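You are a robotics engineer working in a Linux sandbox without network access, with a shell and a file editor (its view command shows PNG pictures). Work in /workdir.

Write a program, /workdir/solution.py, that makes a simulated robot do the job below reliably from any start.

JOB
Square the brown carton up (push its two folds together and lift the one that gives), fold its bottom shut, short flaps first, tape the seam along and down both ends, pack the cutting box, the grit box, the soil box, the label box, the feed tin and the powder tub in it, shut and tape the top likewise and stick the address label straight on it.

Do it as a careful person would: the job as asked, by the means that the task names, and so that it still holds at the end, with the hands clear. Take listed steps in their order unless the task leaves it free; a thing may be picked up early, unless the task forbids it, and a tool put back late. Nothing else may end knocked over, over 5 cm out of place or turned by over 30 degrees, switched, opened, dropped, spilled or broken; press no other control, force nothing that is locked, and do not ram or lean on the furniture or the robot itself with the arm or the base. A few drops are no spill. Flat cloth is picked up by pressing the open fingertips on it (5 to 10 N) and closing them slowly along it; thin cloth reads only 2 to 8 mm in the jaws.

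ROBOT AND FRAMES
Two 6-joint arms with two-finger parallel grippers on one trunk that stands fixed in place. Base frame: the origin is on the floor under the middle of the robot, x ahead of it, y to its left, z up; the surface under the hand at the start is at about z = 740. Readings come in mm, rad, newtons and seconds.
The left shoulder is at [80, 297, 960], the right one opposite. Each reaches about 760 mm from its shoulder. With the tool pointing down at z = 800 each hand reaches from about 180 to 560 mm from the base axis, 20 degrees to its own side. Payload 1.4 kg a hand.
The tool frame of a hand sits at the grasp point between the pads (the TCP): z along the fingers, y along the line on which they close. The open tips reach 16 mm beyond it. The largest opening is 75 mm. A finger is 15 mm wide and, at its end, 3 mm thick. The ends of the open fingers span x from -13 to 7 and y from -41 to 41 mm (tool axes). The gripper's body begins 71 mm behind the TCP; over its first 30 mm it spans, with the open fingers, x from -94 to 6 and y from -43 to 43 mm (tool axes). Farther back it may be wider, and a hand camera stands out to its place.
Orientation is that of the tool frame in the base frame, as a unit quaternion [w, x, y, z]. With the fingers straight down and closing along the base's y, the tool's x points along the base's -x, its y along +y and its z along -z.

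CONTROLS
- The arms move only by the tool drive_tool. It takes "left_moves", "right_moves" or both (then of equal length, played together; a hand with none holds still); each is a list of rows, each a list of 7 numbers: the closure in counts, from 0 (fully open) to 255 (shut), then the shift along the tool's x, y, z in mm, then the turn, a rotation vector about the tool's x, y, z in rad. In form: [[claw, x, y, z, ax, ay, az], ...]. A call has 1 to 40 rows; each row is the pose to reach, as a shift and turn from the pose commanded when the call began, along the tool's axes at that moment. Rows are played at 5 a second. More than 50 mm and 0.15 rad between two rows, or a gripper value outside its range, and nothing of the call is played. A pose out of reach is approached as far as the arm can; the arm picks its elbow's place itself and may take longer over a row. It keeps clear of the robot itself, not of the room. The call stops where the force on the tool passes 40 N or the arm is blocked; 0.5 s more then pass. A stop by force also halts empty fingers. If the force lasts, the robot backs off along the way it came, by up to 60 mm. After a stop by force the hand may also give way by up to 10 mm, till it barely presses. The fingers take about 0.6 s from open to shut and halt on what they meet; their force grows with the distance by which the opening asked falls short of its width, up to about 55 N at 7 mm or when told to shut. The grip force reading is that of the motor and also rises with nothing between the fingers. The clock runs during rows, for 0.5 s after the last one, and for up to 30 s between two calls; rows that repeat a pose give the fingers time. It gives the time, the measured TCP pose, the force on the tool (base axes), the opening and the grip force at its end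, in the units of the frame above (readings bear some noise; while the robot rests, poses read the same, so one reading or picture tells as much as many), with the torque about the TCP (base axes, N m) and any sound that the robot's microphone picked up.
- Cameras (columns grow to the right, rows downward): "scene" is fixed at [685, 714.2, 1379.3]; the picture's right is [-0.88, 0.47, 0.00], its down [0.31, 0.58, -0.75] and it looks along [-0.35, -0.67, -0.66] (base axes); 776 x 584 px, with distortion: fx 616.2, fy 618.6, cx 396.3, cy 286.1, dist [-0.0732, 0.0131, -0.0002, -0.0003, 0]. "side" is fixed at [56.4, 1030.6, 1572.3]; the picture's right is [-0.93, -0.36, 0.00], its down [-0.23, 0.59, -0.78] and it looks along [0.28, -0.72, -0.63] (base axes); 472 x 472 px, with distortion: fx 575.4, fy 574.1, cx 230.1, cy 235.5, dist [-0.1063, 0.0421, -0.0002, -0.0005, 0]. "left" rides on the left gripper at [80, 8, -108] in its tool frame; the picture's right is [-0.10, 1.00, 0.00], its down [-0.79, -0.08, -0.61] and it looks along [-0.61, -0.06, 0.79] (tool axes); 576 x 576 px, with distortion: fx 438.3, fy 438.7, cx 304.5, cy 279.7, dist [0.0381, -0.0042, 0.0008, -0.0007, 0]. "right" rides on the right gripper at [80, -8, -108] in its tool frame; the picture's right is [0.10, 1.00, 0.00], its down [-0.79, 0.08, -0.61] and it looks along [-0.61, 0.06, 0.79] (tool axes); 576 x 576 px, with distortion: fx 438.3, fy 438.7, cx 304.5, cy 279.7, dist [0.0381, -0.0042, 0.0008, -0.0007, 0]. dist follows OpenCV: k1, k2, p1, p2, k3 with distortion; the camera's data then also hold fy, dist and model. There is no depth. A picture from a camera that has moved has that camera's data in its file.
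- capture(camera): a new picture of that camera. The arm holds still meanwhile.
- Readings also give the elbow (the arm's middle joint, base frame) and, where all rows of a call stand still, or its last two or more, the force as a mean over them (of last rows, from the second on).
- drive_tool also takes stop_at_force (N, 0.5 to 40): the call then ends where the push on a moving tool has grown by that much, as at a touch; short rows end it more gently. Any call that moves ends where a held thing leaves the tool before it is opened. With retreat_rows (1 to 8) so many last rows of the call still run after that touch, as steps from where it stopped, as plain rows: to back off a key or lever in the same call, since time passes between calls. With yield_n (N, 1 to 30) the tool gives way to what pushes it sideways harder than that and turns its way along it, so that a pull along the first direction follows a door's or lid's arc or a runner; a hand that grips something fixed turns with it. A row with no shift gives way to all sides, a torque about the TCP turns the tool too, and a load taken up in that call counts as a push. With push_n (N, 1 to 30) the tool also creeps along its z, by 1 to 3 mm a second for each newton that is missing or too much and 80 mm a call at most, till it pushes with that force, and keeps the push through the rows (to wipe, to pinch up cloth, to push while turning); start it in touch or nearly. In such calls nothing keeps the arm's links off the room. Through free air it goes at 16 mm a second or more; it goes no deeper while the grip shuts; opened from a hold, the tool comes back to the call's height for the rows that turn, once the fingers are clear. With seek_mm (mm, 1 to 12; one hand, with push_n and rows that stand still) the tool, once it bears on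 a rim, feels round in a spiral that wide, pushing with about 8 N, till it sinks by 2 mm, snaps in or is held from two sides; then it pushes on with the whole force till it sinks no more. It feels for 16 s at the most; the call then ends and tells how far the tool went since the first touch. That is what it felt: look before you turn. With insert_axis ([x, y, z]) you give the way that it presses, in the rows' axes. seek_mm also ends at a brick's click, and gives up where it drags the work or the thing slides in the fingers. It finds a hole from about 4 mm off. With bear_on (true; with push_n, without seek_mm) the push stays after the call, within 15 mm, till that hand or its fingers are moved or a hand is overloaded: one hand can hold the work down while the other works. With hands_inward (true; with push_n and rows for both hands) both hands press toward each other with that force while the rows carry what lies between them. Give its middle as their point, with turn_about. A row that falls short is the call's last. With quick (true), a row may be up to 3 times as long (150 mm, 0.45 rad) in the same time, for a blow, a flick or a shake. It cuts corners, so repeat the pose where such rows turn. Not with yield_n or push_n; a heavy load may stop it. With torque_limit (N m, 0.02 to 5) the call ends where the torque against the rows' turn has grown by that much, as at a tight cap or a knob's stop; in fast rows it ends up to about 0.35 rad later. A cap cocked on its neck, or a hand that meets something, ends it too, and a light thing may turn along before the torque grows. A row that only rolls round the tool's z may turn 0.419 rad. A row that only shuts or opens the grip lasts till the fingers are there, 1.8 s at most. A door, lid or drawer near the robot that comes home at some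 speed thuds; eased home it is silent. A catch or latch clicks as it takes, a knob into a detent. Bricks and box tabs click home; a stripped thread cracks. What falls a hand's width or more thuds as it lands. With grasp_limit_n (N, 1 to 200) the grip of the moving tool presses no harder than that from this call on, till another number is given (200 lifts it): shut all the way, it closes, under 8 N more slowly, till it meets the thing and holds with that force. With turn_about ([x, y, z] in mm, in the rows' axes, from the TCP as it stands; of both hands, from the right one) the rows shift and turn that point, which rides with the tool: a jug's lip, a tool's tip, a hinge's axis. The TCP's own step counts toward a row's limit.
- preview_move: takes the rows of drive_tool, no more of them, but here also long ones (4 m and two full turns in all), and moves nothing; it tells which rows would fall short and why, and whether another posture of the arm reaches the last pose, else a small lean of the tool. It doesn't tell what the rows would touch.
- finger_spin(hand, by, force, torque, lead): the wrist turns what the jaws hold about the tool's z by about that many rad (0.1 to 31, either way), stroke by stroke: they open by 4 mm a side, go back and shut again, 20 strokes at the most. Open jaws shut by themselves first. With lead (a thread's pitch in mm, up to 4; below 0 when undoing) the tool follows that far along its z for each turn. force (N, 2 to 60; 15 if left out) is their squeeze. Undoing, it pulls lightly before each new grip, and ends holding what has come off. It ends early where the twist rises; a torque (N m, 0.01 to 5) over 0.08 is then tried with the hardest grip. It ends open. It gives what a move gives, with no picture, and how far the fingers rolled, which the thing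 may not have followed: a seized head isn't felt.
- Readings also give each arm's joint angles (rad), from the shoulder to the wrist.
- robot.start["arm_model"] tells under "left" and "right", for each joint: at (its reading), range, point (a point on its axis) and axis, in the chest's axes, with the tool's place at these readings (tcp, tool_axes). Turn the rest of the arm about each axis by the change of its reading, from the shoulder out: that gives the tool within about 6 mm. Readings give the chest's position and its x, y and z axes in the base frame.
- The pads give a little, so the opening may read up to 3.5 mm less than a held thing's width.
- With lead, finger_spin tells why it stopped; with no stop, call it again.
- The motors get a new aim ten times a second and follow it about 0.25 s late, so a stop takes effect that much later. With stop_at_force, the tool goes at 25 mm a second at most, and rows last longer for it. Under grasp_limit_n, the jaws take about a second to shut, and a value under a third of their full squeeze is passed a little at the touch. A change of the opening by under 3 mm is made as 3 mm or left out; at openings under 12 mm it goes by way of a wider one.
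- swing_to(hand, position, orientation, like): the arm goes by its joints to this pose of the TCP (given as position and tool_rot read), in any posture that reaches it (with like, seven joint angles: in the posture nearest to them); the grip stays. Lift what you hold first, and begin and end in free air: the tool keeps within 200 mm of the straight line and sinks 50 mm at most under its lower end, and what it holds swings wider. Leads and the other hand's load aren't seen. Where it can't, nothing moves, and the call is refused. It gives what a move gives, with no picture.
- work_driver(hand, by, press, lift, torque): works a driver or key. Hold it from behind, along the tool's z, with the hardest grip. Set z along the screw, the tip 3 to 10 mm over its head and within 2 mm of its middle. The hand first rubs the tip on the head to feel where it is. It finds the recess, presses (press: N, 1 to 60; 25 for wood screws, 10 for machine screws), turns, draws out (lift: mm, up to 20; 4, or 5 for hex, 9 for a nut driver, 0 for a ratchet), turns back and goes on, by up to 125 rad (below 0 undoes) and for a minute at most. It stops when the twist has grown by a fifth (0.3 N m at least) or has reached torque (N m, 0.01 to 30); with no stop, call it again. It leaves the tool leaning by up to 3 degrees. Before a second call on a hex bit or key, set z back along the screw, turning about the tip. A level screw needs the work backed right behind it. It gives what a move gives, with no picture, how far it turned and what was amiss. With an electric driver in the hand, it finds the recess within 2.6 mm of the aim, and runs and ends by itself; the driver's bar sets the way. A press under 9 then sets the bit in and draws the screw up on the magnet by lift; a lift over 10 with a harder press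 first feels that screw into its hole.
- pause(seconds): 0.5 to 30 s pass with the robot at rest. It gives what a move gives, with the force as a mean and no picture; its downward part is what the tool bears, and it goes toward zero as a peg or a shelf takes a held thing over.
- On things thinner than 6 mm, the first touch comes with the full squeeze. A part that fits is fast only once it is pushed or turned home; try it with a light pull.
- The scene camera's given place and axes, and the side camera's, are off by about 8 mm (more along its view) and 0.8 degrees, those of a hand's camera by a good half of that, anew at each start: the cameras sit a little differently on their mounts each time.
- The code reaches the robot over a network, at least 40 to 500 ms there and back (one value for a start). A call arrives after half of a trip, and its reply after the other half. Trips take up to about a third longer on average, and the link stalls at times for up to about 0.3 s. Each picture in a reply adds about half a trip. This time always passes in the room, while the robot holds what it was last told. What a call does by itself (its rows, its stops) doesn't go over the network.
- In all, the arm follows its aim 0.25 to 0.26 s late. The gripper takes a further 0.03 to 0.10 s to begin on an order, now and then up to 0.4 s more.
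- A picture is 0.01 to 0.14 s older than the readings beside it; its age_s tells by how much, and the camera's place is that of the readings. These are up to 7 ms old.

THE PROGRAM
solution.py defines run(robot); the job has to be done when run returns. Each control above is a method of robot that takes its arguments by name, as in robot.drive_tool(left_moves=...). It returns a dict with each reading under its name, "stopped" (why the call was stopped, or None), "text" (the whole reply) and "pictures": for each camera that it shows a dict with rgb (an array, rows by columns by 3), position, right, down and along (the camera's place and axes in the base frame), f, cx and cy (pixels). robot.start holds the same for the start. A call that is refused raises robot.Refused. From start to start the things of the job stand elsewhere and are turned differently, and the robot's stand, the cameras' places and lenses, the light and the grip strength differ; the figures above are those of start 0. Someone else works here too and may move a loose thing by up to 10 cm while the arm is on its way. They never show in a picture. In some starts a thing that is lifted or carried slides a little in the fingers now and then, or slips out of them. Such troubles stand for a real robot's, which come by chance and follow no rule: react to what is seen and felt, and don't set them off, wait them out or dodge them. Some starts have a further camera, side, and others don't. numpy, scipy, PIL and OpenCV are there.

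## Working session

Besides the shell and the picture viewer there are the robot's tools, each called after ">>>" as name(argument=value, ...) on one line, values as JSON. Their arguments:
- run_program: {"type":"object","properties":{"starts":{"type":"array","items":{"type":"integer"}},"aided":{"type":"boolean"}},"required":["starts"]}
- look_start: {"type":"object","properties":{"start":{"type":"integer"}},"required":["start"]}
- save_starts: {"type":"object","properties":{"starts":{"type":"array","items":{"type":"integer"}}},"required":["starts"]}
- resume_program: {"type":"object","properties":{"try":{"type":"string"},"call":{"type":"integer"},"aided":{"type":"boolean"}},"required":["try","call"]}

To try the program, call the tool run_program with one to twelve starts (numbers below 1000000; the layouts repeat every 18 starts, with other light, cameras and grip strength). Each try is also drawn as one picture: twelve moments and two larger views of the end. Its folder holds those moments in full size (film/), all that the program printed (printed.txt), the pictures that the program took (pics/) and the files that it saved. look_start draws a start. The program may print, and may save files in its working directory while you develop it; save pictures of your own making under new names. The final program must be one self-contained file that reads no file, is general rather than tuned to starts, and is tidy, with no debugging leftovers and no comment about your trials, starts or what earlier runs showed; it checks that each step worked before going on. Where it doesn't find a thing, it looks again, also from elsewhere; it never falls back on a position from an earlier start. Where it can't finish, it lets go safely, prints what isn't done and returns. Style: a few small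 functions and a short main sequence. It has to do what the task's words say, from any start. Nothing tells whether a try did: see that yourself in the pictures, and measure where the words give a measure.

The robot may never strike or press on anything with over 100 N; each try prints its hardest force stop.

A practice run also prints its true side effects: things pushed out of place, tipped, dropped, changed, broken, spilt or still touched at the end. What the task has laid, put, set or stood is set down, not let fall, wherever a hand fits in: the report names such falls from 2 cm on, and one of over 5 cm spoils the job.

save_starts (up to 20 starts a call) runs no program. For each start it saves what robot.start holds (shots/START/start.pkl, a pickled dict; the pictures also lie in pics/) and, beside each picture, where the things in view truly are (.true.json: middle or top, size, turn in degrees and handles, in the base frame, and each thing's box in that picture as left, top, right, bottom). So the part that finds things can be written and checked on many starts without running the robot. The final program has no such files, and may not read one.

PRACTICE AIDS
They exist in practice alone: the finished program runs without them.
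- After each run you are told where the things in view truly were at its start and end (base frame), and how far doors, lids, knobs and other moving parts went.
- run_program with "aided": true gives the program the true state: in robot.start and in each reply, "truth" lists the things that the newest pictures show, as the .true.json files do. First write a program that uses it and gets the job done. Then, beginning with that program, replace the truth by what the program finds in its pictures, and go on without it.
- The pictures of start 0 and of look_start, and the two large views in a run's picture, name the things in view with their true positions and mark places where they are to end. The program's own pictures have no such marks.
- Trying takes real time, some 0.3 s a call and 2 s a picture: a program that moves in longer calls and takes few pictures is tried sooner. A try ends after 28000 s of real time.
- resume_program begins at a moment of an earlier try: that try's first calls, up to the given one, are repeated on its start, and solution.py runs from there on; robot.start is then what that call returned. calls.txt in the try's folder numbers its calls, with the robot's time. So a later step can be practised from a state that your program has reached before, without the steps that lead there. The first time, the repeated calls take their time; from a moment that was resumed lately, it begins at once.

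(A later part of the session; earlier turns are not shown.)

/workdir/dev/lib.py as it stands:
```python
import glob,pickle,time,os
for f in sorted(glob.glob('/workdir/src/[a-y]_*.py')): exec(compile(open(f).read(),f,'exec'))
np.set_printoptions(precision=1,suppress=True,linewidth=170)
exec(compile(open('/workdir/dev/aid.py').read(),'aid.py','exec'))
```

```bash
cd /workdir; cat dev/log*
```

```text
tape 085738_0 replays 0
  handy 0.4 [0. 0. 0.] 39.0
gun gripped [88 136s] r [ 341. -483.  767.] e[ 0. -0. -0.] r0 F[-3.  1.  0.] w22
gun lifted [89 137s] r [ 341. -483.  791.] e[ 1.  0. -1.] r0 F[-1. -0. -6.] w22
gun down [91 140s] r [ 353. -499.  767.] e[-3.  1.  1.] r1 F[-0.  0.  3.] w22
gun [ 536.7 -396.2  769. ] 38.99999999988117 [ 545.2 -447.7  769. ] 18.999999999940687 0
saved pre call 95
  long [3, 1] 81.8 [(92, 31, 122), (92, 31, 141)] 1.6 [(-31, 49, 148), (-31, 49, 148)]
  long [1, 3] 0.4 [(7, 33, 108), (7, 33, 108)] 6.9 [(-91, 49, 88), (-91, 49, 88)]
at flaps [99 155s] l [489. -95. 986.] e[ -1.   1. -11.] r2 F[-1.  1. -0.] w0 | r [ 289. -138.  996.] e[ 1.  1. -1.] r0 F[-2.  1.  2.] w0
long [100 158s] l [448. -84. 970.] e[ 46. -17.  42.] r14 F[ 6. -8. 11.] w0 | r [ 359. -140.  932.] e[-18.  28.   3.] r8 F[-5.  5. 12.] w0
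long [102 158s] at [ 386. -121.  876.] x [ 25. -97.  -0.] z [ -0.  -0. 100.] corner 92 [98. 29. 94. 90.  0.  0.  0.  0.]
held [107 162s] at [ 383. -121.  876.] x [ 27. -96.  -0.] z [  0.   0. 100.] corner 92 [98. 90. 94. 68.  0.  0.  0.  0.]
gun gripped [112 171s] r [ 370. -485.  766.] e[-1.  3. -1.] r0 F[-0. -1.  4.] w22
gun lifted [113 172s] r [ 373. -487.  792.] e[2. 1. 0.] r0 F[-1. -0. -5.] w22
ready [117 183s] l [392. -68. 936.] e[14. -2.  7.] r3 F[ 3. -1. 14.] w47 | r [ 429. -276.  882.] e[ 2. -0.  3.] r1 F[ 2. -1. -5.] w22
ready [119 183s] at [ 382. -121.  876.] x [ 27. -96.   0.] z [ -0.   0. 100.] corner 92 [98. 90. 94. 67.  0.  0.  0.  0.]
{'name': 'green tape gun', 'centre': [431.0, -320.0, 1025.0], 'size': [307.0, 125.0, 58.0], 'yaw': -22.0, 'tilt': 94, 'foot_top_z': [867.0, 1183.0], 'handles': [[420.0, -301.0, 1117.0]], 'n': 120} [ 439.6 -319.6 1025.1]
saved ready call 120
```

View /workdir/pics/a.png

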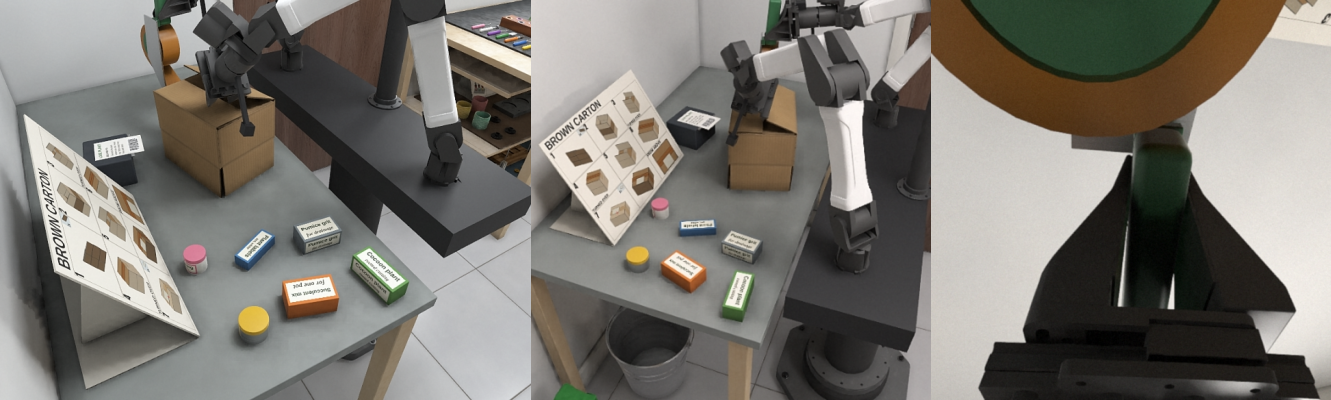

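```bash
cd /workdir; wc -l src/*.py dev/*.py; cat src/a_geo.py src/b_arm.py
```

```text
   212 src/a_geo.py
   277 src/b_arm.py
    37 src/c_model.py
   200 src/d_calib.py
   195 src/f_square.py
   101 src/g_turn.py
    95 src/h_shut.py
    68 src/i_tape.py
    93 dev/aid.py
    73 dev/ba.py
    97 dev/bot2.py
    48 dev/calib.py
    16 dev/exp.py
    28 dev/fit1.py
    28 dev/fit2.py
    17 dev/fl.py
    13 dev/fr.py
    15 dev/fr2.py
    27 dev/gauge.py
    42 dev/kin.py
    16 dev/lay.py
     4 dev/lib.py
    22 dev/plan18.py
    89 dev/rob.py
     7 dev/sh.py
    33 dev/survey.py
    25 dev/t1.py
    18 dev/t2.py
    51 dev/tape.py
    16 dev/tcal.py
    15 dev/truecam.py
  1978 total
"""Makes up a flat carton, packs it, tapes it and labels it. Lengths are mm, forces N, frames 4x4 matrices."""
import heapq
import itertools
import re
from types import SimpleNamespace as Record

import cv2
import numpy as np
from scipy import ndimage, optimize, sparse
from scipy.spatial.transform import Rotation

A = np.array
X, Y, Z = EYE = np.eye(3)
TABLE = 740.


class Failed(Exception):
    """A step that did not work and cannot be made good."""


# ---------------------------------------------------------------- geometry

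def norm(v):
    return np.linalg.norm(v, axis=-1)


def unit(v):
    return np.asarray(v, float) / (norm(v)[..., None] + 1e-12)


def sin(degrees):
    return np.sin(np.radians(degrees))


def cos(degrees):
    return np.cos(np.radians(degrees))


def skew(v):
    return np.cross(EYE, np.asarray(v, float)[..., None, :])


def rot(vector):
    angle, K = norm(vector)[..., None, None], skew(unit(vector))
    return EYE + np.sin(angle) * K + (1 - np.cos(angle)) * K @ K


def rotvec(R):
    return Rotation.from_matrix(R.reshape(-1, 3, 3)).as_rotvec().reshape(R.shape[:-1])


def turn(axis, degrees):
    return rot(np.radians(degrees)[..., None] * axis)


def angle(a, b):
    """Degrees between two directions."""
    return np.degrees(np.arccos(np.clip((unit(a) * unit(b)).sum(-1), -1, 1)))


def apart(R, S):
    """Degrees between two orientations."""
    return np.degrees(np.arccos(np.clip(((R * S).sum((-1, -2)) - 1) / 2, -1, 1)))


def heading(v):
    return np.degrees(np.arctan2(v[..., 1], v[..., 0]))


def axes(z, x):
    """The orientation with this z axis whose x axis is nearest to x."""
    y = unit(np.cross(z, x))
    return np.stack(np.broadcast_arrays(np.cross(y, unit(z)), y, unit(z)), -1)


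def pose(p=(0, 0, 0), R=EYE):
    T = np.zeros(np.broadcast_shapes(np.shape(p)[:-1], R.shape[:-2]) + (4, 4))
    T[..., :3, :3], T[..., :3, 3], T[..., 3, 3] = R, p, 1
    return T


def pos(T):
    return T[..., :3, 3]


def ori(T):
    return T[..., :3, :3]


inv = np.linalg.inv


def times(R, v):
    return (R @ np.asarray(v, float)[..., None])[..., 0]


def apply(T, points):
    return times(ori(T), points) + pos(T)


def moved(T, shift):
    return pose(pos(T) + shift, ori(T))


def placed(point, R, offset):
    """The pose with orientation R whose own point `offset` lies at `point`."""
    return pose(point - times(R, offset), R)


def between(T, U, part, offset=(0, 0, 0)):
    """Poses on the way from T to U on which their point `offset` goes straight."""
    part = np.asarray(part, float)[..., None]
    R = ori(T) @ rot(part * rotvec(ori(T).swapaxes(-1, -2) @ ori(U)))
    return placed((1 - part) * apply(T, offset) + part * apply(U, offset), R, offset)


def box(T, size):
    return Record(T=T, half=A(size, float) / 2)


# ---------------------------------------------------------------- the arms' build

HANDS = ('left', 'right')
SIDE = {'left': 1, 'right': -1}
DOWN = axes(-Z, -X)
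FORWARD = axes(X, -Z)
TIP = A([-1., 0, 16])
JOINTS = ((Z, (60, 0, 960)), (Y, (20, 0, 0)), (Y, (0, 0, 264)), (Y, (245, 0, 60)), (Z, (74, 0, 0)), (X, (0, 0, 0)))
LOW = A([-2.5, -1.536, .3, -1.536, -1.536, -2.059])
HIGH = A([2.5, 2.059, 3.054, 1.536, 1.536, 2.059])
STIFFNESS = A([80, 80, 80, 10, 10, 10.])                  # of the motors, N m / rad
FLEX = np.radians([.05, .05, .03, .35, 1.4, .6])          # behind the motors, rad / N m
GIVE = FLEX / 2                                           # the same under a load on the tool
FRICTION = np.radians([.27, .57, .55, .45, .48, .39])     # how far a joint trails its command
MASSES = ((1, (0, 0, 132), 1.4), (2, (122, 0, 55), 1.), (3, (40, 0, 20), .45), (4, (0, 0, 0), .4), (5, (70, 0, 0), .7))


def links(hand, q):
    """The frames of the six links and of the tool."""
    T, frames = pose(300 * SIDE[hand] * Y), []
    for (axis, offset), a in zip(JOINTS, np.moveaxis(q - [0, 0, np.pi / 2, 0, 0, 0], -1, 0)):
        T = T @ pose(offset, rot(a[..., None] * axis))
        frames.append(T)
    return frames + [T @ pose((166.3, 0, -44), FORWARD)]


def joints(hand, T):
    """The joint angles for a tool pose, and their least margin to a limit (below 0: out of reach)."""
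    x, y, z = np.moveaxis(apply(T, (-44, 0, -166.3)) - (60, 300 * SIDE[hand], 960), -1, 0)
    swivel = np.arctan2(y, x)
    R = rot(-swivel[..., None] * Z) @ ori(T) @ FORWARD.T
    pitch = np.arctan2(-R[..., 2, 0], R[..., 0, 0])
    out, up, fore = np.hypot(x, y) - 20 - 74 * np.cos(pitch), z + 74 * np.sin(pitch), np.hypot(245, 60)
    bend = np.arccos(np.clip((out ** 2 + up ** 2 - 264 ** 2 - fore ** 2) / (2 * 264 * fore), -1, 1))
    shoulder = np.arctan2(out, up) - np.arctan2(fore * np.sin(bend), 264 + fore * np.cos(bend))
    elbow = bend + np.arctan2(60, 245)
    q = np.stack([swivel, shoulder, elbow, (pitch - shoulder - elbow + 1.5 * np.pi) % (2 * np.pi) - np.pi,
                  np.arcsin(np.clip(R[..., 1, 0], -1, 1)), np.arctan2(-R[..., 1, 2], R[..., 1, 1])], -1)
    return q, np.minimum(np.minimum(q - LOW, HIGH - q).min(-1), (264 + fore - np.hypot(out, up)) / 100)


def torques(frames, point, force):
    """The joint torques (N m) of a force that acts at a point."""
    return np.stack([(times(ori(T), axis) * np.cross(point - pos(T), force)).sum(-1) / 1000
                     for T, (axis, _) in zip(frames, JOINTS)], -1)


def sag(frames):
    """How far the joints bend under the arm's own weight."""
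    return FLEX * sum(torques(frames, apply(frames[k], centre), -9.81 * mass * Z) * (np.arange(6) <= k)
                      for k, centre, mass in MASSES)


def hull(hand, width):
    """Balls that outline an arm, as rows of link, x, y, z and radius."""
    balls = [(1, 0, 0, z, 42) for z in (130, 200, 264)] + [(2, x, 0, 60, 38) for x in (60, 120, 180, 245)]
    balls += [(3, 40, 0, 45, 35), (3, 74, 0, 58, 38), (4, 0, 0, 0, 34), (4, 45, 0, 0, 34),
              (6, 80, 8 * SIDE[hand], -108, 21), (6, 45, 0, -116, 9), (6, 15, 0, -120, 9)]
    balls += [(6, x, y, -80, 10) for x in (-84, -58, -30, -4) for y in (-33, 0, 33)]
    balls += [(6, x, y, -77, 8) for x in (-70, -44, -18) for y in (-64, 64)]
    for z, back, thick in ((14.5, -8, 3), (0, -17, 6), (-20, -30, 9), (-35, -48, 15), (-52, -75, 24)):
        balls += [(6, x, side * (width + thick) / 2, z, thick / 2) for side in (-1, 1)
                  for x in np.linspace(back + thick / 2, 6 - thick / 2, 2 if z > -10 else 3)]
    return A(balls, float)


def ball_centres(hand, q, balls):
    frames = np.stack(links(hand, q), -3)
    return apply(frames[..., balls[:, 0].astype(int), :, :], balls[:, 1:4])


def clearance(points, boxes, table=True):
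    """Each point's distance from the table top and the nearest box (below 0: inside)."""
    flat = points.reshape(-1, 3).astype(np.float32)
    least = flat[:, 2] - np.float32(TABLE if table else 0)
    for b in boxes:
        d = np.abs(ori(b.T).T.astype(np.float32) @ (flat - pos(b.T).astype(np.float32)).T) - b.half[:, None].astype(np.float32)
        least = np.minimum(least, np.sqrt((np.maximum(d, 0) ** 2).sum(0)) + np.minimum(d.max(0), 0))
    return least.reshape(points.shape[:-1])


def spread_orientations():
    k = np.arange(260)
    z = times(turn(Z, 137.508 * k), np.stack([np.sqrt(1 - (k / 130 - .996) ** 2), 0 * k, k / 130 - .996], -1))
    z = z[(z[:, 2] < .2) & (z[:, 0] > -.45)]
    return (axes(z, X + Z + .01 * Y)[:, None] @ turn(Z, np.arange(0, 360, 18))).reshape(-1, 3, 3)


ORIENTATIONS = spread_orientations()
PLATFORM = box(pose((0, 0, 890)), (300, 860, 60))

COLUMNS = [box(pose((60, y, 950)), (90, 90, 70)) for y in (-300, 300)]

# ---------------------------------------------------------------- moving the arms

class Arm:
    """One arm: where it truly is, where it is meant to be, and the command that puts it there."""

    def __init__(self, hand, error):
        self.hand, self.side = hand, SIDE[hand]
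        self.error = error              # joint zeros, place of the foot, seat of the camera
        self.width, self.force = 75., np.zeros(3)
        self.point = TIP                # where the force acts, in the tool's frame
        self.load = []                  # balls round what is held
        self.weight, self.centre = 0., TIP
        self.sense, self.trim = np.zeros(6), np.zeros(6)

    def take(self, reply):
        w, x, y, z = reply[self.hand + '_tool_rot']
        self.read = pose(reply[self.hand + '_position'], Rotation.from_quat([x, y, z, w]).as_matrix())
        self.opening, self.felt = reply[self.hand + '_width'], A(reply[self.hand + '_ft_force'])

    @property
    def bent(self):
        q = joints(self.hand, self.read)[0]
        frames = links(self.hand, q)
        return q + sag(frames) - GIVE * self.torque(frames, self.force, self.point)

    def torque(self, frames, force, point):
        return torques(frames, apply(frames[-1], point), force) + torques(frames, apply(frames[-1], self.centre), self.weight * Z)

    @property
    def T(self):
        return moved(links(self.hand, self.bent + self.error[:6])[-1], self.error[6:9])

    def angles(self, T, force=np.zeros(3), point=None):
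        """The readings that belong to a true pose, the lead that makes a force there, and the margin to the limits."""
        T = moved(T, -self.error[6:9])
        q, margin = joints(self.hand, T)
        frames = links(self.hand, q)
        torque = self.torque(frames, force, self.point if point is None else point)
        q = q - self.error[:6] - sag(frames) + GIVE * torque
        lead = torque / STIFFNESS
        return q, lead, np.minimum(np.minimum(q + lead - LOW, HIGH - q - lead).min(-1), np.maximum(margin, 0) * 3 + margin)

    def balls(self, width=None):
        return np.vstack([hull(self.hand, self.width if width is None else width)] + [(6, *b) for b in self.load])

    def forget(self):
        """After a stop the robot takes the measured pose for its command."""
        self.raw, self.aim = self.read, self.T
        self.force, self.sense, self.trim = np.zeros(3), np.zeros(6), np.zeros(6)

    def commands(self, path, forces):
        """Joint commands along a path that make up for the joints' errors, friction and softness."""
        q, lead, _ = self.angles(path, forces)
        last, rows = self.angles(self.aim, self.force)[0], []
        for now, push in zip(q, lead):
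            step, last = now - last, now
            self.trim = self.trim * np.exp(-np.abs(step) / np.where(step * self.trim < 0, .003, .1))
            self.sense = np.clip(self.sense + step / .003, -1, 1)
            rows.append(now + push + FRICTION * self.sense + self.trim)
        return np.clip(rows, LOW + .01, HIGH - .01)


class Rig:
    """The robot, moved by true poses and by the forces that the hands are to exert."""

    def __init__(self, robot):
        self.robot, self.error = robot, np.zeros(42)
        self.errors = {name: self.error[slot] for name, slot in SLOTS.items()}
        self.fixed = [name for name in robot.start['pictures'] if name not in HANDS]
        self.arms = [Arm(hand, self.errors[hand]) for hand in HANDS]
        self.left, self.right = self.arms
        self.take(robot.start)
        for arm in self.arms:
            self.zero(arm)

    def take(self, reply):
        self.clock = reply.get('clock', getattr(self, 'clock', 0))
        for arm in self.arms:
            if arm.hand + '_position' in reply:
                arm.take(reply)

    def call(self, name, **arguments):
        reply = getattr(self.robot, name)(**arguments)
        self.take(reply)
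        return reply

    def other(self, arm):
        return self.right if arm is self.left else self.left

    def shoot(self, name):
        return Shot(self, name, self.call('capture', camera=name)['pictures'][name])

    def wait(self, seconds):
        self.call('pause', seconds=float(np.clip(seconds, .5, 30)))

    def zero(self, arm):
        """Makes the robot's command known by setting it to the pose that is read."""
        T = arm.read
        x, y, z, w = Rotation.from_matrix(ori(T)).as_quat()
        try:
            self.call('swing_to', hand=arm.hand, position=pos(T).tolist(), orientation=[w, x, y, z])
            arm.unsure = False
        except self.robot.Refused:
            arm.unsure = True
        arm.forget()
        arm.raw = T

    def send(self, commands, widths=None, **options):
        """Plays joint commands {arm: rows}, with more rows where the steps are long. Tells why it stopped, if it did."""
        poses = {arm: np.concatenate([[arm.raw], links(arm.hand, q)[-1]]) for arm, q in commands.items()}
        steps = np.max([np.maximum(norm(np.diff(pos(T), axis=0)) / 46, apart(ori(T[1:]), ori(T[:-1])) / 8)
                        for T in poses.values()], axis=0)
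        index, part = A([(i, (k + 1) / n) for i, n in enumerate(np.floor(steps).astype(int) + 1) for k in range(n)]).T
        for first in range(0, len(index), 40):
            i, moves, ends = index[first:first + 40].astype(int), {}, {}
            for arm, T in poses.items():
                rows = between(T[i], T[i + 1], part[first:first + 40])
                ends[arm], rows = rows[-1], inv(arm.raw) @ rows
                width = widths[arm][i] if widths else np.full(len(i), arm.width)
                moves[arm.hand + '_moves'] = np.c_[np.clip(255 * (1 - width / 75), 0, 255), pos(rows), rotvec(ori(rows))].tolist()
            reply = self.call('drive_tool', **moves, **options)
            for arm in poses:
                arm.raw = ends[arm]
            if reply['stopped']:
                return self.after_stop(reply, commands, widths, i)
            if 'out of reach' in reply['text']:
                for arm in poses:
                    self.zero(arm)
                return 'out of reach'

    def after_stop(self, reply, commands, widths, index):
        """A stop slackens both arms: renews the push of one that stood still, and goes on if nothing was amiss."""
        for arm in self.arms:
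            arm.raw = arm.read
        row = re.search(r'stopped in row (\d+)', reply['text'])
        rest = slice(index[int(row[1]) - 1 if row else -1], None)
        still = {arm: arm.commands(A([arm.aim] * 2), arm.force) for arm in self.arms if arm not in commands and arm.force.any()}
        harmless = 'left the tool' in reply['text'] and not any(arm.load for arm in commands)
        if not harmless:
            for arm in commands:
                arm.forget()
        if still:
            self.send(still)
        if harmless:
            return self.send({arm: q[rest] for arm, q in commands.items()}, widths and {arm: w[rest] for arm, w in widths.items()})
        return reply['stopped']

    def move(self, paths, forces=None, speed=150, rest=0, widths=None, **options):
        """Moves arms together along {arm: poses}; the {arm: forces} that they exert and their widths change from pose to pose."""
        keys, states = {}, {}
        for arm, path in paths.items():
            keys[arm] = np.concatenate([[arm.aim], np.reshape(path, (-1, 4, 4))])
            states[arm] = np.tile(np.r_[arm.force, arm.width], (len(keys[arm]), 1))
            states[arm][1:, :3], states[arm][1:, 3] = (forces or {}).get(arm, arm.force), (widths or {}).get(arm, arm.width)
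        spans = np.max([np.max([norm(np.diff(apply(T, arm.point), axis=0)) / speed,
                                apart(ori(T[1:]), ori(T[:-1])) / min(38, 12 + speed / 5),
                                norm(np.diff(states[arm], axis=0) / (12, 12, 12, 25))], axis=0) for arm, T in keys.items()], axis=0)
        clock = np.r_[0, np.cumsum(spans + 1e-6)]
        count = int(np.ceil(clock[-1] * 5))
        u = np.interp(np.arange(1, count + rest + 1) / count * clock[-1], clock, np.arange(len(clock)))
        i = np.minimum(u.astype(int), len(spans) - 1)
        commands, openings = {}, {}
        for arm, T in keys.items():
            state = states[arm][i] + (u - i)[:, None] * (states[arm][i + 1] - states[arm][i])
            commands[arm], openings[arm] = arm.commands(between(T[i], T[i + 1], u - i, arm.point), state[:, :3]), state[:, 3]
            arm.aim, arm.force, arm.width = T[-1], state[-1, :3], state[-1, 3]
        return self.send(commands, openings, **options)

    def grip(self, arm, width, **options):
        arm.width = width
        return self.move({arm: arm.aim}, rest=3, **options)

    def settle(self, *arms, within=1., tries=4):
        """Corrects what is left of the position error of hands that touch nothing."""
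        for _ in range(tries):
            commands = {}
            for arm in arms:
                if max(norm(apply(arm.T, arm.point) - apply(arm.aim, arm.point)), 2 * apart(ori(arm.T), ori(arm.aim))) > within:
                    now = joints(arm.hand, arm.read)[0]
                    want, lead, _ = arm.angles(arm.aim, arm.force)
                    short, lag = want - now, joints(arm.hand, arm.raw)[0] - now - lead
                    way = np.sign(short)
                    lag = np.where(np.abs(short) > .0008, way * np.maximum(way * lag, .75 * FRICTION), lag - short)
                    arm.sense = np.clip(lag / FRICTION, -1, 1)
                    arm.trim = np.clip(lag - FRICTION * arm.sense, -.04, .04)
                    commands[arm] = arm.commands(A([arm.aim] * 2), arm.force)
            if not commands or self.send(commands):
                return

    def room(self, arm, q, balls, boxes, partner=None):
        """The free distance round each ball of an arm: to the boxes, and to the other arm at a pose (False: leave it out)."""
        centres = ball_centres(arm.hand, q, balls)
        room = clearance(centres, [PLATFORM, *COLUMNS] + boxes)
        local = apply(inv(links(arm.hand, q)[1])[..., None, :, :], centres)
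        own = norm(local - np.clip(local[..., 2:], 0, 264) * Z) - 45
        room = np.where(balls[:, 0] > 3, np.minimum(room, own), room)
        if partner is not False:
            other = self.other(arm)
            theirs = other.balls()
            theirs = theirs[theirs[:, 4] > 4]
            points = ball_centres(other.hand, joints(other.hand, other.aim if partner is None else partner)[0], theirs)
            squares = (centres ** 2).sum(-1)[..., None] - 2 * centres @ points.T + (points ** 2).sum(-1)
            room = np.minimum(room, (np.sqrt(np.abs(squares)) - theirs[:, 4]).min(-1) - 8)
        return room - balls[:, 4]

    def strain(self, arm, poses, boxes, force=np.zeros(3), width=None, partner=None, point=None):
        """A cost for each pose: near 0 with room to spare, over 20 at a joint's limit or in a collision."""
        point = arm.point if point is None else point
        q, _, margin = arm.angles(poses, force, point)
        cost = (np.maximum(0, .22 - margin) / .09) ** 2 + 50 * (margin < .02)
        balls = arm.balls(width)
        reach = np.where(balls[:, 0] < 6, 200, np.hypot(balls[:, 1] - point[0], balls[:, 3] - point[2]))
        balls, need, fit = balls[reach > 22], np.minimum(20, reach[reach > 22] / 5), margin > 0
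        if fit.any():
            room = (self.room(arm, q[fit] + arm.error[:6], balls, boxes, partner) / need).min(-1)
            cost[fit] += 8 * np.maximum(0, 1 - room) ** 2 + 12 * (room < 0)
        return cost

    def travel(self, arm, goal, boxes, speed=200, rest=0):
        """Takes an arm round the boxes and the other arm to a pose."""
        ends = A([arm.aim, goal])
        lifts = [moved(ends, lift * Z - back * ends[:, :3, 2]) for lift, back in ((0, 60), (70, 0), (140, 0), (130, 80), (240, 0))]
        spots = [pose((x, y * arm.side, z), turn(Y, -50) @ DOWN) for x in (330, 450) for y in (150, 380) for z in (1000, 1150)]
        nodes, margin = joints(arm.hand, np.concatenate([ends, *lifts, spots]))
        nodes = np.vstack([np.clip(nodes[:2], LOW, HIGH), nodes[2:][margin[2:] > .05]])
        balls = arm.balls()
        need = np.minimum(22, self.room(arm, nodes[:2], balls, boxes) - 1)
        origin = ball_centres(arm.hand, nodes[:2], balls)

        def leg(i, j):
            size = np.abs(nodes[i] - nodes[j]).max()
            return np.linspace(nodes[i], nodes[j], int(size / .04) + 2)

        def cost(i, j):
            q = leg(i, j)
            gone = norm(ball_centres(arm.hand, q, balls)[:, None] - origin)
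            lack = np.minimum(22, (need + gone / 6).min(1)) - self.room(arm, q, balls, boxes)
            return ((np.maximum(0, lack.max(-1)) / 7) ** 3).sum()

        queue, done = [(0, True, (0,))], set()
        while True:
            total, checked, route = heapq.heappop(queue)
            if route[-1] in done:
                continue
            if not checked:
                heapq.heappush(queue, (total + cost(*route[-2:]), True, route))
            elif route[-1] == 1:
                break
            else:
                done.add(route[-1])
                for j in set(range(len(nodes))) - done:
                    heapq.heappush(queue, (total + .1 + norm((nodes[j] - nodes[route[-1]]) * [1, 1, 1, .6, .6, .3]), False, route + (j,)))
        path = links(arm.hand, np.vstack([leg(i, j)[1:] for i, j in zip(route, route[1:])]))[-1]
        path[-1] = goal
        stopped = self.move({arm: path}, speed=speed, rest=rest)
        if arm.unsure:
            self.zero(arm)
            stopped = self.move({arm: goal})
        return stopped


def smoothest(orientations, costs, stiffness=1.):
    """Picks one orientation for each stage so that their costs and the turns between them are least."""
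    keep = [np.argsort(c)[:500] for c in costs]
    options = [np.broadcast_to(orientations, (len(costs),) + orientations.shape[-3:][-3:])[i][k] for i, k in enumerate(keep)]
    total, back = costs[0][keep[0]], []
    for before, now, c, k in zip(options, options[1:], costs[1:], keep[1:]):
        turns = 3 - now.reshape(-1, 9) @ before.reshape(-1, 9).T
        ways = total + 15 * stiffness * turns
        back.append(ways.argmin(1))
        total = ways.min(1) + c[k]
    picks = [total.argmin()]
    for b in back[::-1]:
        picks.insert(0, b[picks[0]])
    return A([o[i] for o, i in zip(options, picks)]), max(c[k[i]] for c, k, i in zip(costs, keep, picks))
```

```bash
cd /workdir; cat src/c_model.py src/h_shut.py src/i_tape.py; cat dev/exp.py
```

```text
# ---------------------------------------------------------------- the carton's build

LENGTH, WIDTH, HEIGHT, FLAP, CARD = 240., 170., 101., 86., 3.5


class Carton:
    """x runs along the long walls, z along the tube. The flaps are counted +x, +y, -x, -y, first at the +z end."""

    def __init__(self, T, corner=90., flaps=(0,) * 8):
        self.T, self.corner, self.flaps = T, corner, A(flaps, float)

    def but(self, **changes):
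        return Carton(**{**vars(self), **changes})

    def folded(self, angles):
        flaps = self.flaps.copy()
        flaps[list(angles)] = list(angles.values())
        return self.but(flaps=flaps)

    def wall(self, k):
        """A wall's frame: at its middle, x outward, z along the tube."""
        across = A([cos(self.corner), sin(self.corner), 0])
        middle, out = (WIDTH / 2 * across, Y) if k % 2 else (LENGTH / 2 * X, np.cross(across, Z))
        sign = 1 if k % 4 < 2 else -1
        return self.T @ pose(sign * (middle + CARD / 2 * out), axes(Z, sign * out))

    def flap(self, k, bend=None):
        """A flap's frame: at the middle of its crease, x outward, z toward its free edge."""
        end = pose(R=turn(X, 180. * (k > 3))) @ pose((0, 0, HEIGHT / 2 - (0 if k % 2 else 4)))
        return self.wall(k) @ end @ pose(R=turn(Y, -(self.flaps[k] if bend is None else bend)))

    def panels(self):
        spans = (WIDTH, LENGTH) * 4
        walls = [box(self.wall(k), (CARD, spans[k], HEIGHT - (0 if k % 2 else 8))) for k in range(4)]
        return walls + [box(self.flap(k) @ pose(FLAP / 2 * Z), (CARD, spans[k] - 6, FLAP)) for k in range(8)]



# ---------------------------------------------------------------- folding an end shut

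SHANK = A([(x, side * np.interp(d, (0, 16, 36, 51), (3, 6, 9, 15)), 16 - d) for d in range(0, 52, 4) for side in (-1, 1)
           for x in (6, np.interp(d, (0, 16, 36, 51), (-8, -17, -30, -48)))]) - TIP


def flap_stages(arm, carton, ks, k, plan, room, turns=ORIENTATIONS):
    """Stages for a fingertip on flap k while the flaps ks follow a plan of (bend, distance from the crease, force, offset)."""
    stages = []
    for bend, radius, force, offset in plan:
        now = carton.folded({j: bend for j in ks})
        F = now.flap(k)
        place = apply(F, (CARD / 2, offset * arm.side * np.sign(F[1, 1]), radius))
        out, _, up = np.moveaxis(ori(F).T @ turns @ SHANK.T, 1, 0)
        sunk = np.where(up < FLAP - radius + 4, -out, 0).max(1)
        liking = (np.maximum(0, sunk - 5) / 2) ** 2 + (angle(turns[:, :, 2], -F[:3, 0] - 1.2 * Z) / 50) ** 2
        stages.append((place, -force * F[:3, 0], room + now.panels(), liking))
    return stages


def close_in(rig, paths, stages):
    """Brings shut fingertips to the start of their paths, last from outside and above."""
    for arm, path in paths.items():
        arm.width, arm.point = 0, TIP
        rig.travel(arm, moved(path[0], 15 * Z - 18 * unit(stages[arm][1][1])), stages[arm][0][2])
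    rig.move({arm: path[0] for arm, path in paths.items()}, speed=60)


def forces_of(stages):
    return A([s[1] for s in stages])


def seam_of(carton):
    """The level direction of the seam, toward the left."""
    return unit(carton.T[:3, 0] * (1, 1, 0)) * np.sign(carton.T[1, 0])


def upper_flaps(carton):
    """The numbers of the upper end's flaps: the short ones left and right, the long ones near and far."""
    end = 0 if carton.T[2, 2] > 0 else 4
    return ([end + k for k in ((0, 2) if carton.T[1, 0] > 0 else (2, 0))],
            [end + k for k in ((3, 1) if carton.T[0, 1] > 0 else (1, 3))])


def fold_short_flaps(rig, carton, room, bend):
    """Both hands press the short flaps in past flat and hold them there until the creases have set."""
    ks = upper_flaps(carton)[0]
    plan = [(carton.flaps[ks].min() - 12, 72, 0, 0), (20, 72, 2, 0), (45, 70, 4, 0), (70, 66, 5, 0), (95, 62, 5, 0)]
    plan = plan[:1] + [p for p in plan[1:] if p[0] > plan[0][0] + 15] + [((95 + bend) / 2, 58, 4, 0), (bend, 54, 3.5, 0)]
    stages = {arm: flap_stages(arm, carton, ks, k, plan, room) for arm, k in zip(rig.arms, ks)}
    paths = {}
    for arm in rig.arms * 2:
        paths[arm] = fingertip_path(rig, arm, stages[arm], partner=paths.get(rig.other(arm)))
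        print('  short', np.round(rig.worst, 1), dirs(paths[arm][[0, -1]]))  # DEV
    close_in(rig, paths, stages); snap(rig, 'scene'); brief(rig, 'at flaps')  # DEV
    rig.move(paths, {arm: forces_of(stages[arm]) for arm in rig.arms}, speed=60)
    rig.wait(10); brief(rig, 'short held'); true_carton(rig, 'short held')  # DEV
    back = [i for i, p in enumerate(plan[:-1]) if p[0] > 50][::-1]
    rig.move({arm: paths[arm][back] for arm in rig.arms}, {arm: 0 * Z for arm in rig.arms}, speed=80)
    rig.move({arm: moved(arm.aim, 70 * Z) for arm in rig.arms})
    return carton.folded({k: bend - 50 for k in ks})


def long_flap_paths(rig, carton, room, ks):
    """Stages and paths of the left hand on flap ks[0], with its jaws level and across the seam, and of the right on ks[1]."""
    left, right = rig.arms
    plan = ((-12, 72, 0, 0), (20, 72, 2, 0), (45, 70, 4, 0), (70, 66, 5, 25), (90, 62, 7, 50))
    turns = level_jaws(times(turn(Z, A([45, 60, 75, 90, 105, 120, 135])), seam_of(carton)), np.arange(-50, 51, 10))
    stages = {left: flap_stages(left, carton, ks, ks[0], plan, room, turns), right: flap_stages(right, carton, ks, ks[1], plan, room)}
    paths = {left: None}
    for _ in range(2):
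        paths[right] = fingertip_path(rig, right, stages[right], partner=paths[left])
        worst = rig.worst
        paths[left] = fingertip_path(rig, left, stages[left], 3, paths[right], turns)
    print('  long', ks, round(worst, 1), dirs(paths[right][[0, -1]]), round(rig.worst, 1), dirs(paths[left][[0, -1]]))  # DEV
    return worst + rig.worst, stages, paths


def fold_long_flaps(rig, carton, room):
    """Both hands fold the long flaps; then the left spreads its fingers over the seam and holds them alone."""
    left, right = rig.arms
    ks = upper_flaps(carton)[1]
    _, stages, paths = min((long_flap_paths(rig, carton, room, order) for order in (ks, ks[::-1])), key=lambda o: o[0])
    close_in(rig, paths, stages); snap(rig, 'scene'); brief(rig, 'at flaps')  # DEV
    rig.move(paths, {arm: forces_of(stages[arm]) for arm in rig.arms}, speed=60); brief(rig, 'long'); true_carton(rig, 'long')  # DEV
    across = np.cross(seam_of(carton), Z)
    across = across * np.sign((apply(left.aim, TIP) - pos(carton.T)) @ across)
    closing = left.aim[:3, 1] * np.sign(left.aim[:3, 1] @ across)
    left.width = 46 / (closing @ across)
    rig.move({left: moved(left.aim, -left.width / 2 * closing)}, speed=40, rest=2)
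    rig.move({left: left.aim, right: right.aim}, {left: -13 * Z, right: 0 * Z})
    rig.move({right: moved(right.aim, 30 * Z - 40 * right.aim[:3, 2])})
    return carton.folded({k: 90 for pair in upper_flaps(carton) for k in pair})


# ---------------------------------------------------------------- the tape gun
# Its frame lies in the roller: x from the handle toward the roller, y toward the roll and the blade, z along the roller.

ROLLER, GUN_WEIGHT = 12., 4.7
GUN_MIDDLE, GUN_BALANCE = A([-141.5, 50.5, 0]), A([-115., 48, 0])
GUN_BALLS = A([(0, 0, z, 13) for z in (-17, 17)] + [(-102 + 28 * cos(a), 58 + 28 * sin(a), 0, 33) for a in range(0, 360, 60)]
              + [(-35, 12, 0, 28), (-240, 33, 0, 18), (-280, 33, 0, 18)])
TAPING_GRIP = pose((-187, 33, -2), turn(Y, -10) @ axes(-Z, X))
SHIFTING_GRIP = pose((-205, 33, -2), axes(-Z, -X))


def gun_box(gun):
    return box(gun @ pose(GUN_MIDDLE), (307, 125, 58))


def take_gun(rig, gun, grip, room):
    arm, at = rig.right, gun @ grip
    arm.width, arm.point = 60, np.zeros(3)
    rig.travel(arm, moved(at, -55 * at[:3, 2]), room + [gun_box(gun)])
    rig.settle(arm, within=2, tries=2)
    rig.move({arm: at}, speed=70)
    rig.settle(arm, within=1.5, tries=2)
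    rig.grip(arm, 0); brief(rig, 'gun gripped', arm)  # DEV
    arm.load = list(np.c_[apply(inv(grip), GUN_BALLS[:, :3]), GUN_BALLS[:, 3]])
    arm.weight, arm.centre = GUN_WEIGHT, apply(inv(grip), GUN_BALANCE)
    rig.move({arm: moved(at, 25 * Z)}, speed=60); brief(rig, 'gun lifted', arm)  # DEV


def leave_gun(rig, gun, grip):
    arm, at = rig.right, gun @ grip
    arm.point = np.zeros(3)
    rig.move({arm: [moved(at, 25 * Z), moved(at, 3 * Z)]}, speed=90)
    arm.weight, arm.load = 0, []
    rig.move({arm: moved(at, -Z)}, speed=30, rest=2); brief(rig, 'gun down', arm)  # DEV
    rig.grip(arm, 60)
    rig.move({arm: moved(at, -60 * at[:3, 2])})


def handy_place(rig, gun, room):
    """A place near the gun's own where it lies so that the hand can take it for taping."""
    options = A([placed(apply(gun, GUN_MIDDLE) + (x, y, 0), turn(Z, a) @ ori(gun), GUN_MIDDLE)
                 for x in range(-120, 41, 20) for y in range(-60, 41, 20) for a in range(20, 91, 5)])
    free = (clearance(apply(options[:, None], GUN_BALLS[:, :3]), room, table=False) - GUN_BALLS[:, 3]).min(1)
    cost = (np.maximum(0, 25 - free) / 6) ** 2 + norm(apply(options, GUN_MIDDLE) - apply(gun, GUN_MIDDLE)) / 40 + apart(ori(options), ori(gun)) / 50
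    for grip in (TAPING_GRIP, SHIFTING_GRIP):
        cost += rig.strain(rig.right, options @ grip, room, width=60, partner=False, point=np.zeros(3))
    print('  handy', cost.min().round(1), apply(options[cost.argmin()], GUN_MIDDLE) - apply(gun, GUN_MIDDLE), heading(options[cost.argmin(), :3, 0]).round())  # DEV
    return options[cost.argmin()]


def shift_gun(rig, gun, place, room):
    take_gun(rig, gun, SHIFTING_GRIP, room)
    leave_gun(rig, place, SHIFTING_GRIP)
    return place


def roller_path(carton, way, plan):
    """Gun poses and forces for a plan of (distance along the tape from the seam's middle, gun's slope, press, gap)."""
    half, top, arc, poses, forces = LENGTH / 2 + CARD, HEIGHT / 2 + CARD / 2, 20, [], []
    for run, slope, press, gap in plan:
        bend = np.clip((abs(run) - half) / arc, 0, 1) * 90 * np.sign(run)
        out, on = sin(bend) * way + cos(bend) * Z, cos(bend) * way - sin(bend) * Z
        touch = pos(carton.T) + np.clip(run, -half, half) * way + (top - max(0, abs(run) - half - arc)) * Z
        poses.append(pose(touch + (ROLLER + gap) * out, axes(np.cross(Z, way), -cos(slope) * way - sin(slope) * Z)))
        forces.append(press * (.3 * on - out))
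    return A(poses) @ TAPING_GRIP, A(forces)
from lib import *
REPLAY=False
def run(robot):
    rig,m=load(robot,'short6850'); c=m.c; room=true_boxes(rig,('green tape gun',)); gun=true_gun(rig); home=gun
    gun=shift_gun(rig,gun,handy_place(rig,gun,room+c.panels()),room+c.panels()); park(rig,rig.right,room+c.panels()+[gun_box(gun)])
    snap(rig,'right'); print('gun',pos(gun),heading(gun[:3,0]),pos(true_gun(rig)),heading(true_gun(rig)[:3,0]),rig.truth['green tape gun']['n'])
    save(rig,'pre',c=c,room=room,gun=gun,home=home)
    c=fold_long_flaps(rig,c,room); c=true_carton(rig,'held'); sheet(rig.shots[-5:],3,400)
    if c.flaps[1]<80: return
    take_gun(rig,gun,TAPING_GRIP,room+c.panels())
    way=seam_of(c); H=LENGTH/2+CARD
    P,F=roller_path(c,way,[(-H-20-50,88,0,25)]); r=rig.right; r.point=apply(inv(TAPING_GRIP),(0,0,0))
    rig.travel(r,P[0],room+c.panels()); rig.settle(r,within=1.5,tries=3); brief(rig,'ready'); c=true_carton(rig,'ready'); snap(rig,'right')
    print(rig.truth['green tape gun'],apply(r.T@inv(TAPING_GRIP),GUN_MIDDLE))
    save(rig,'ready',c=c,room=room,gun=gun,home=home)
    sheet(rig.shots[-3:],3,400)
```

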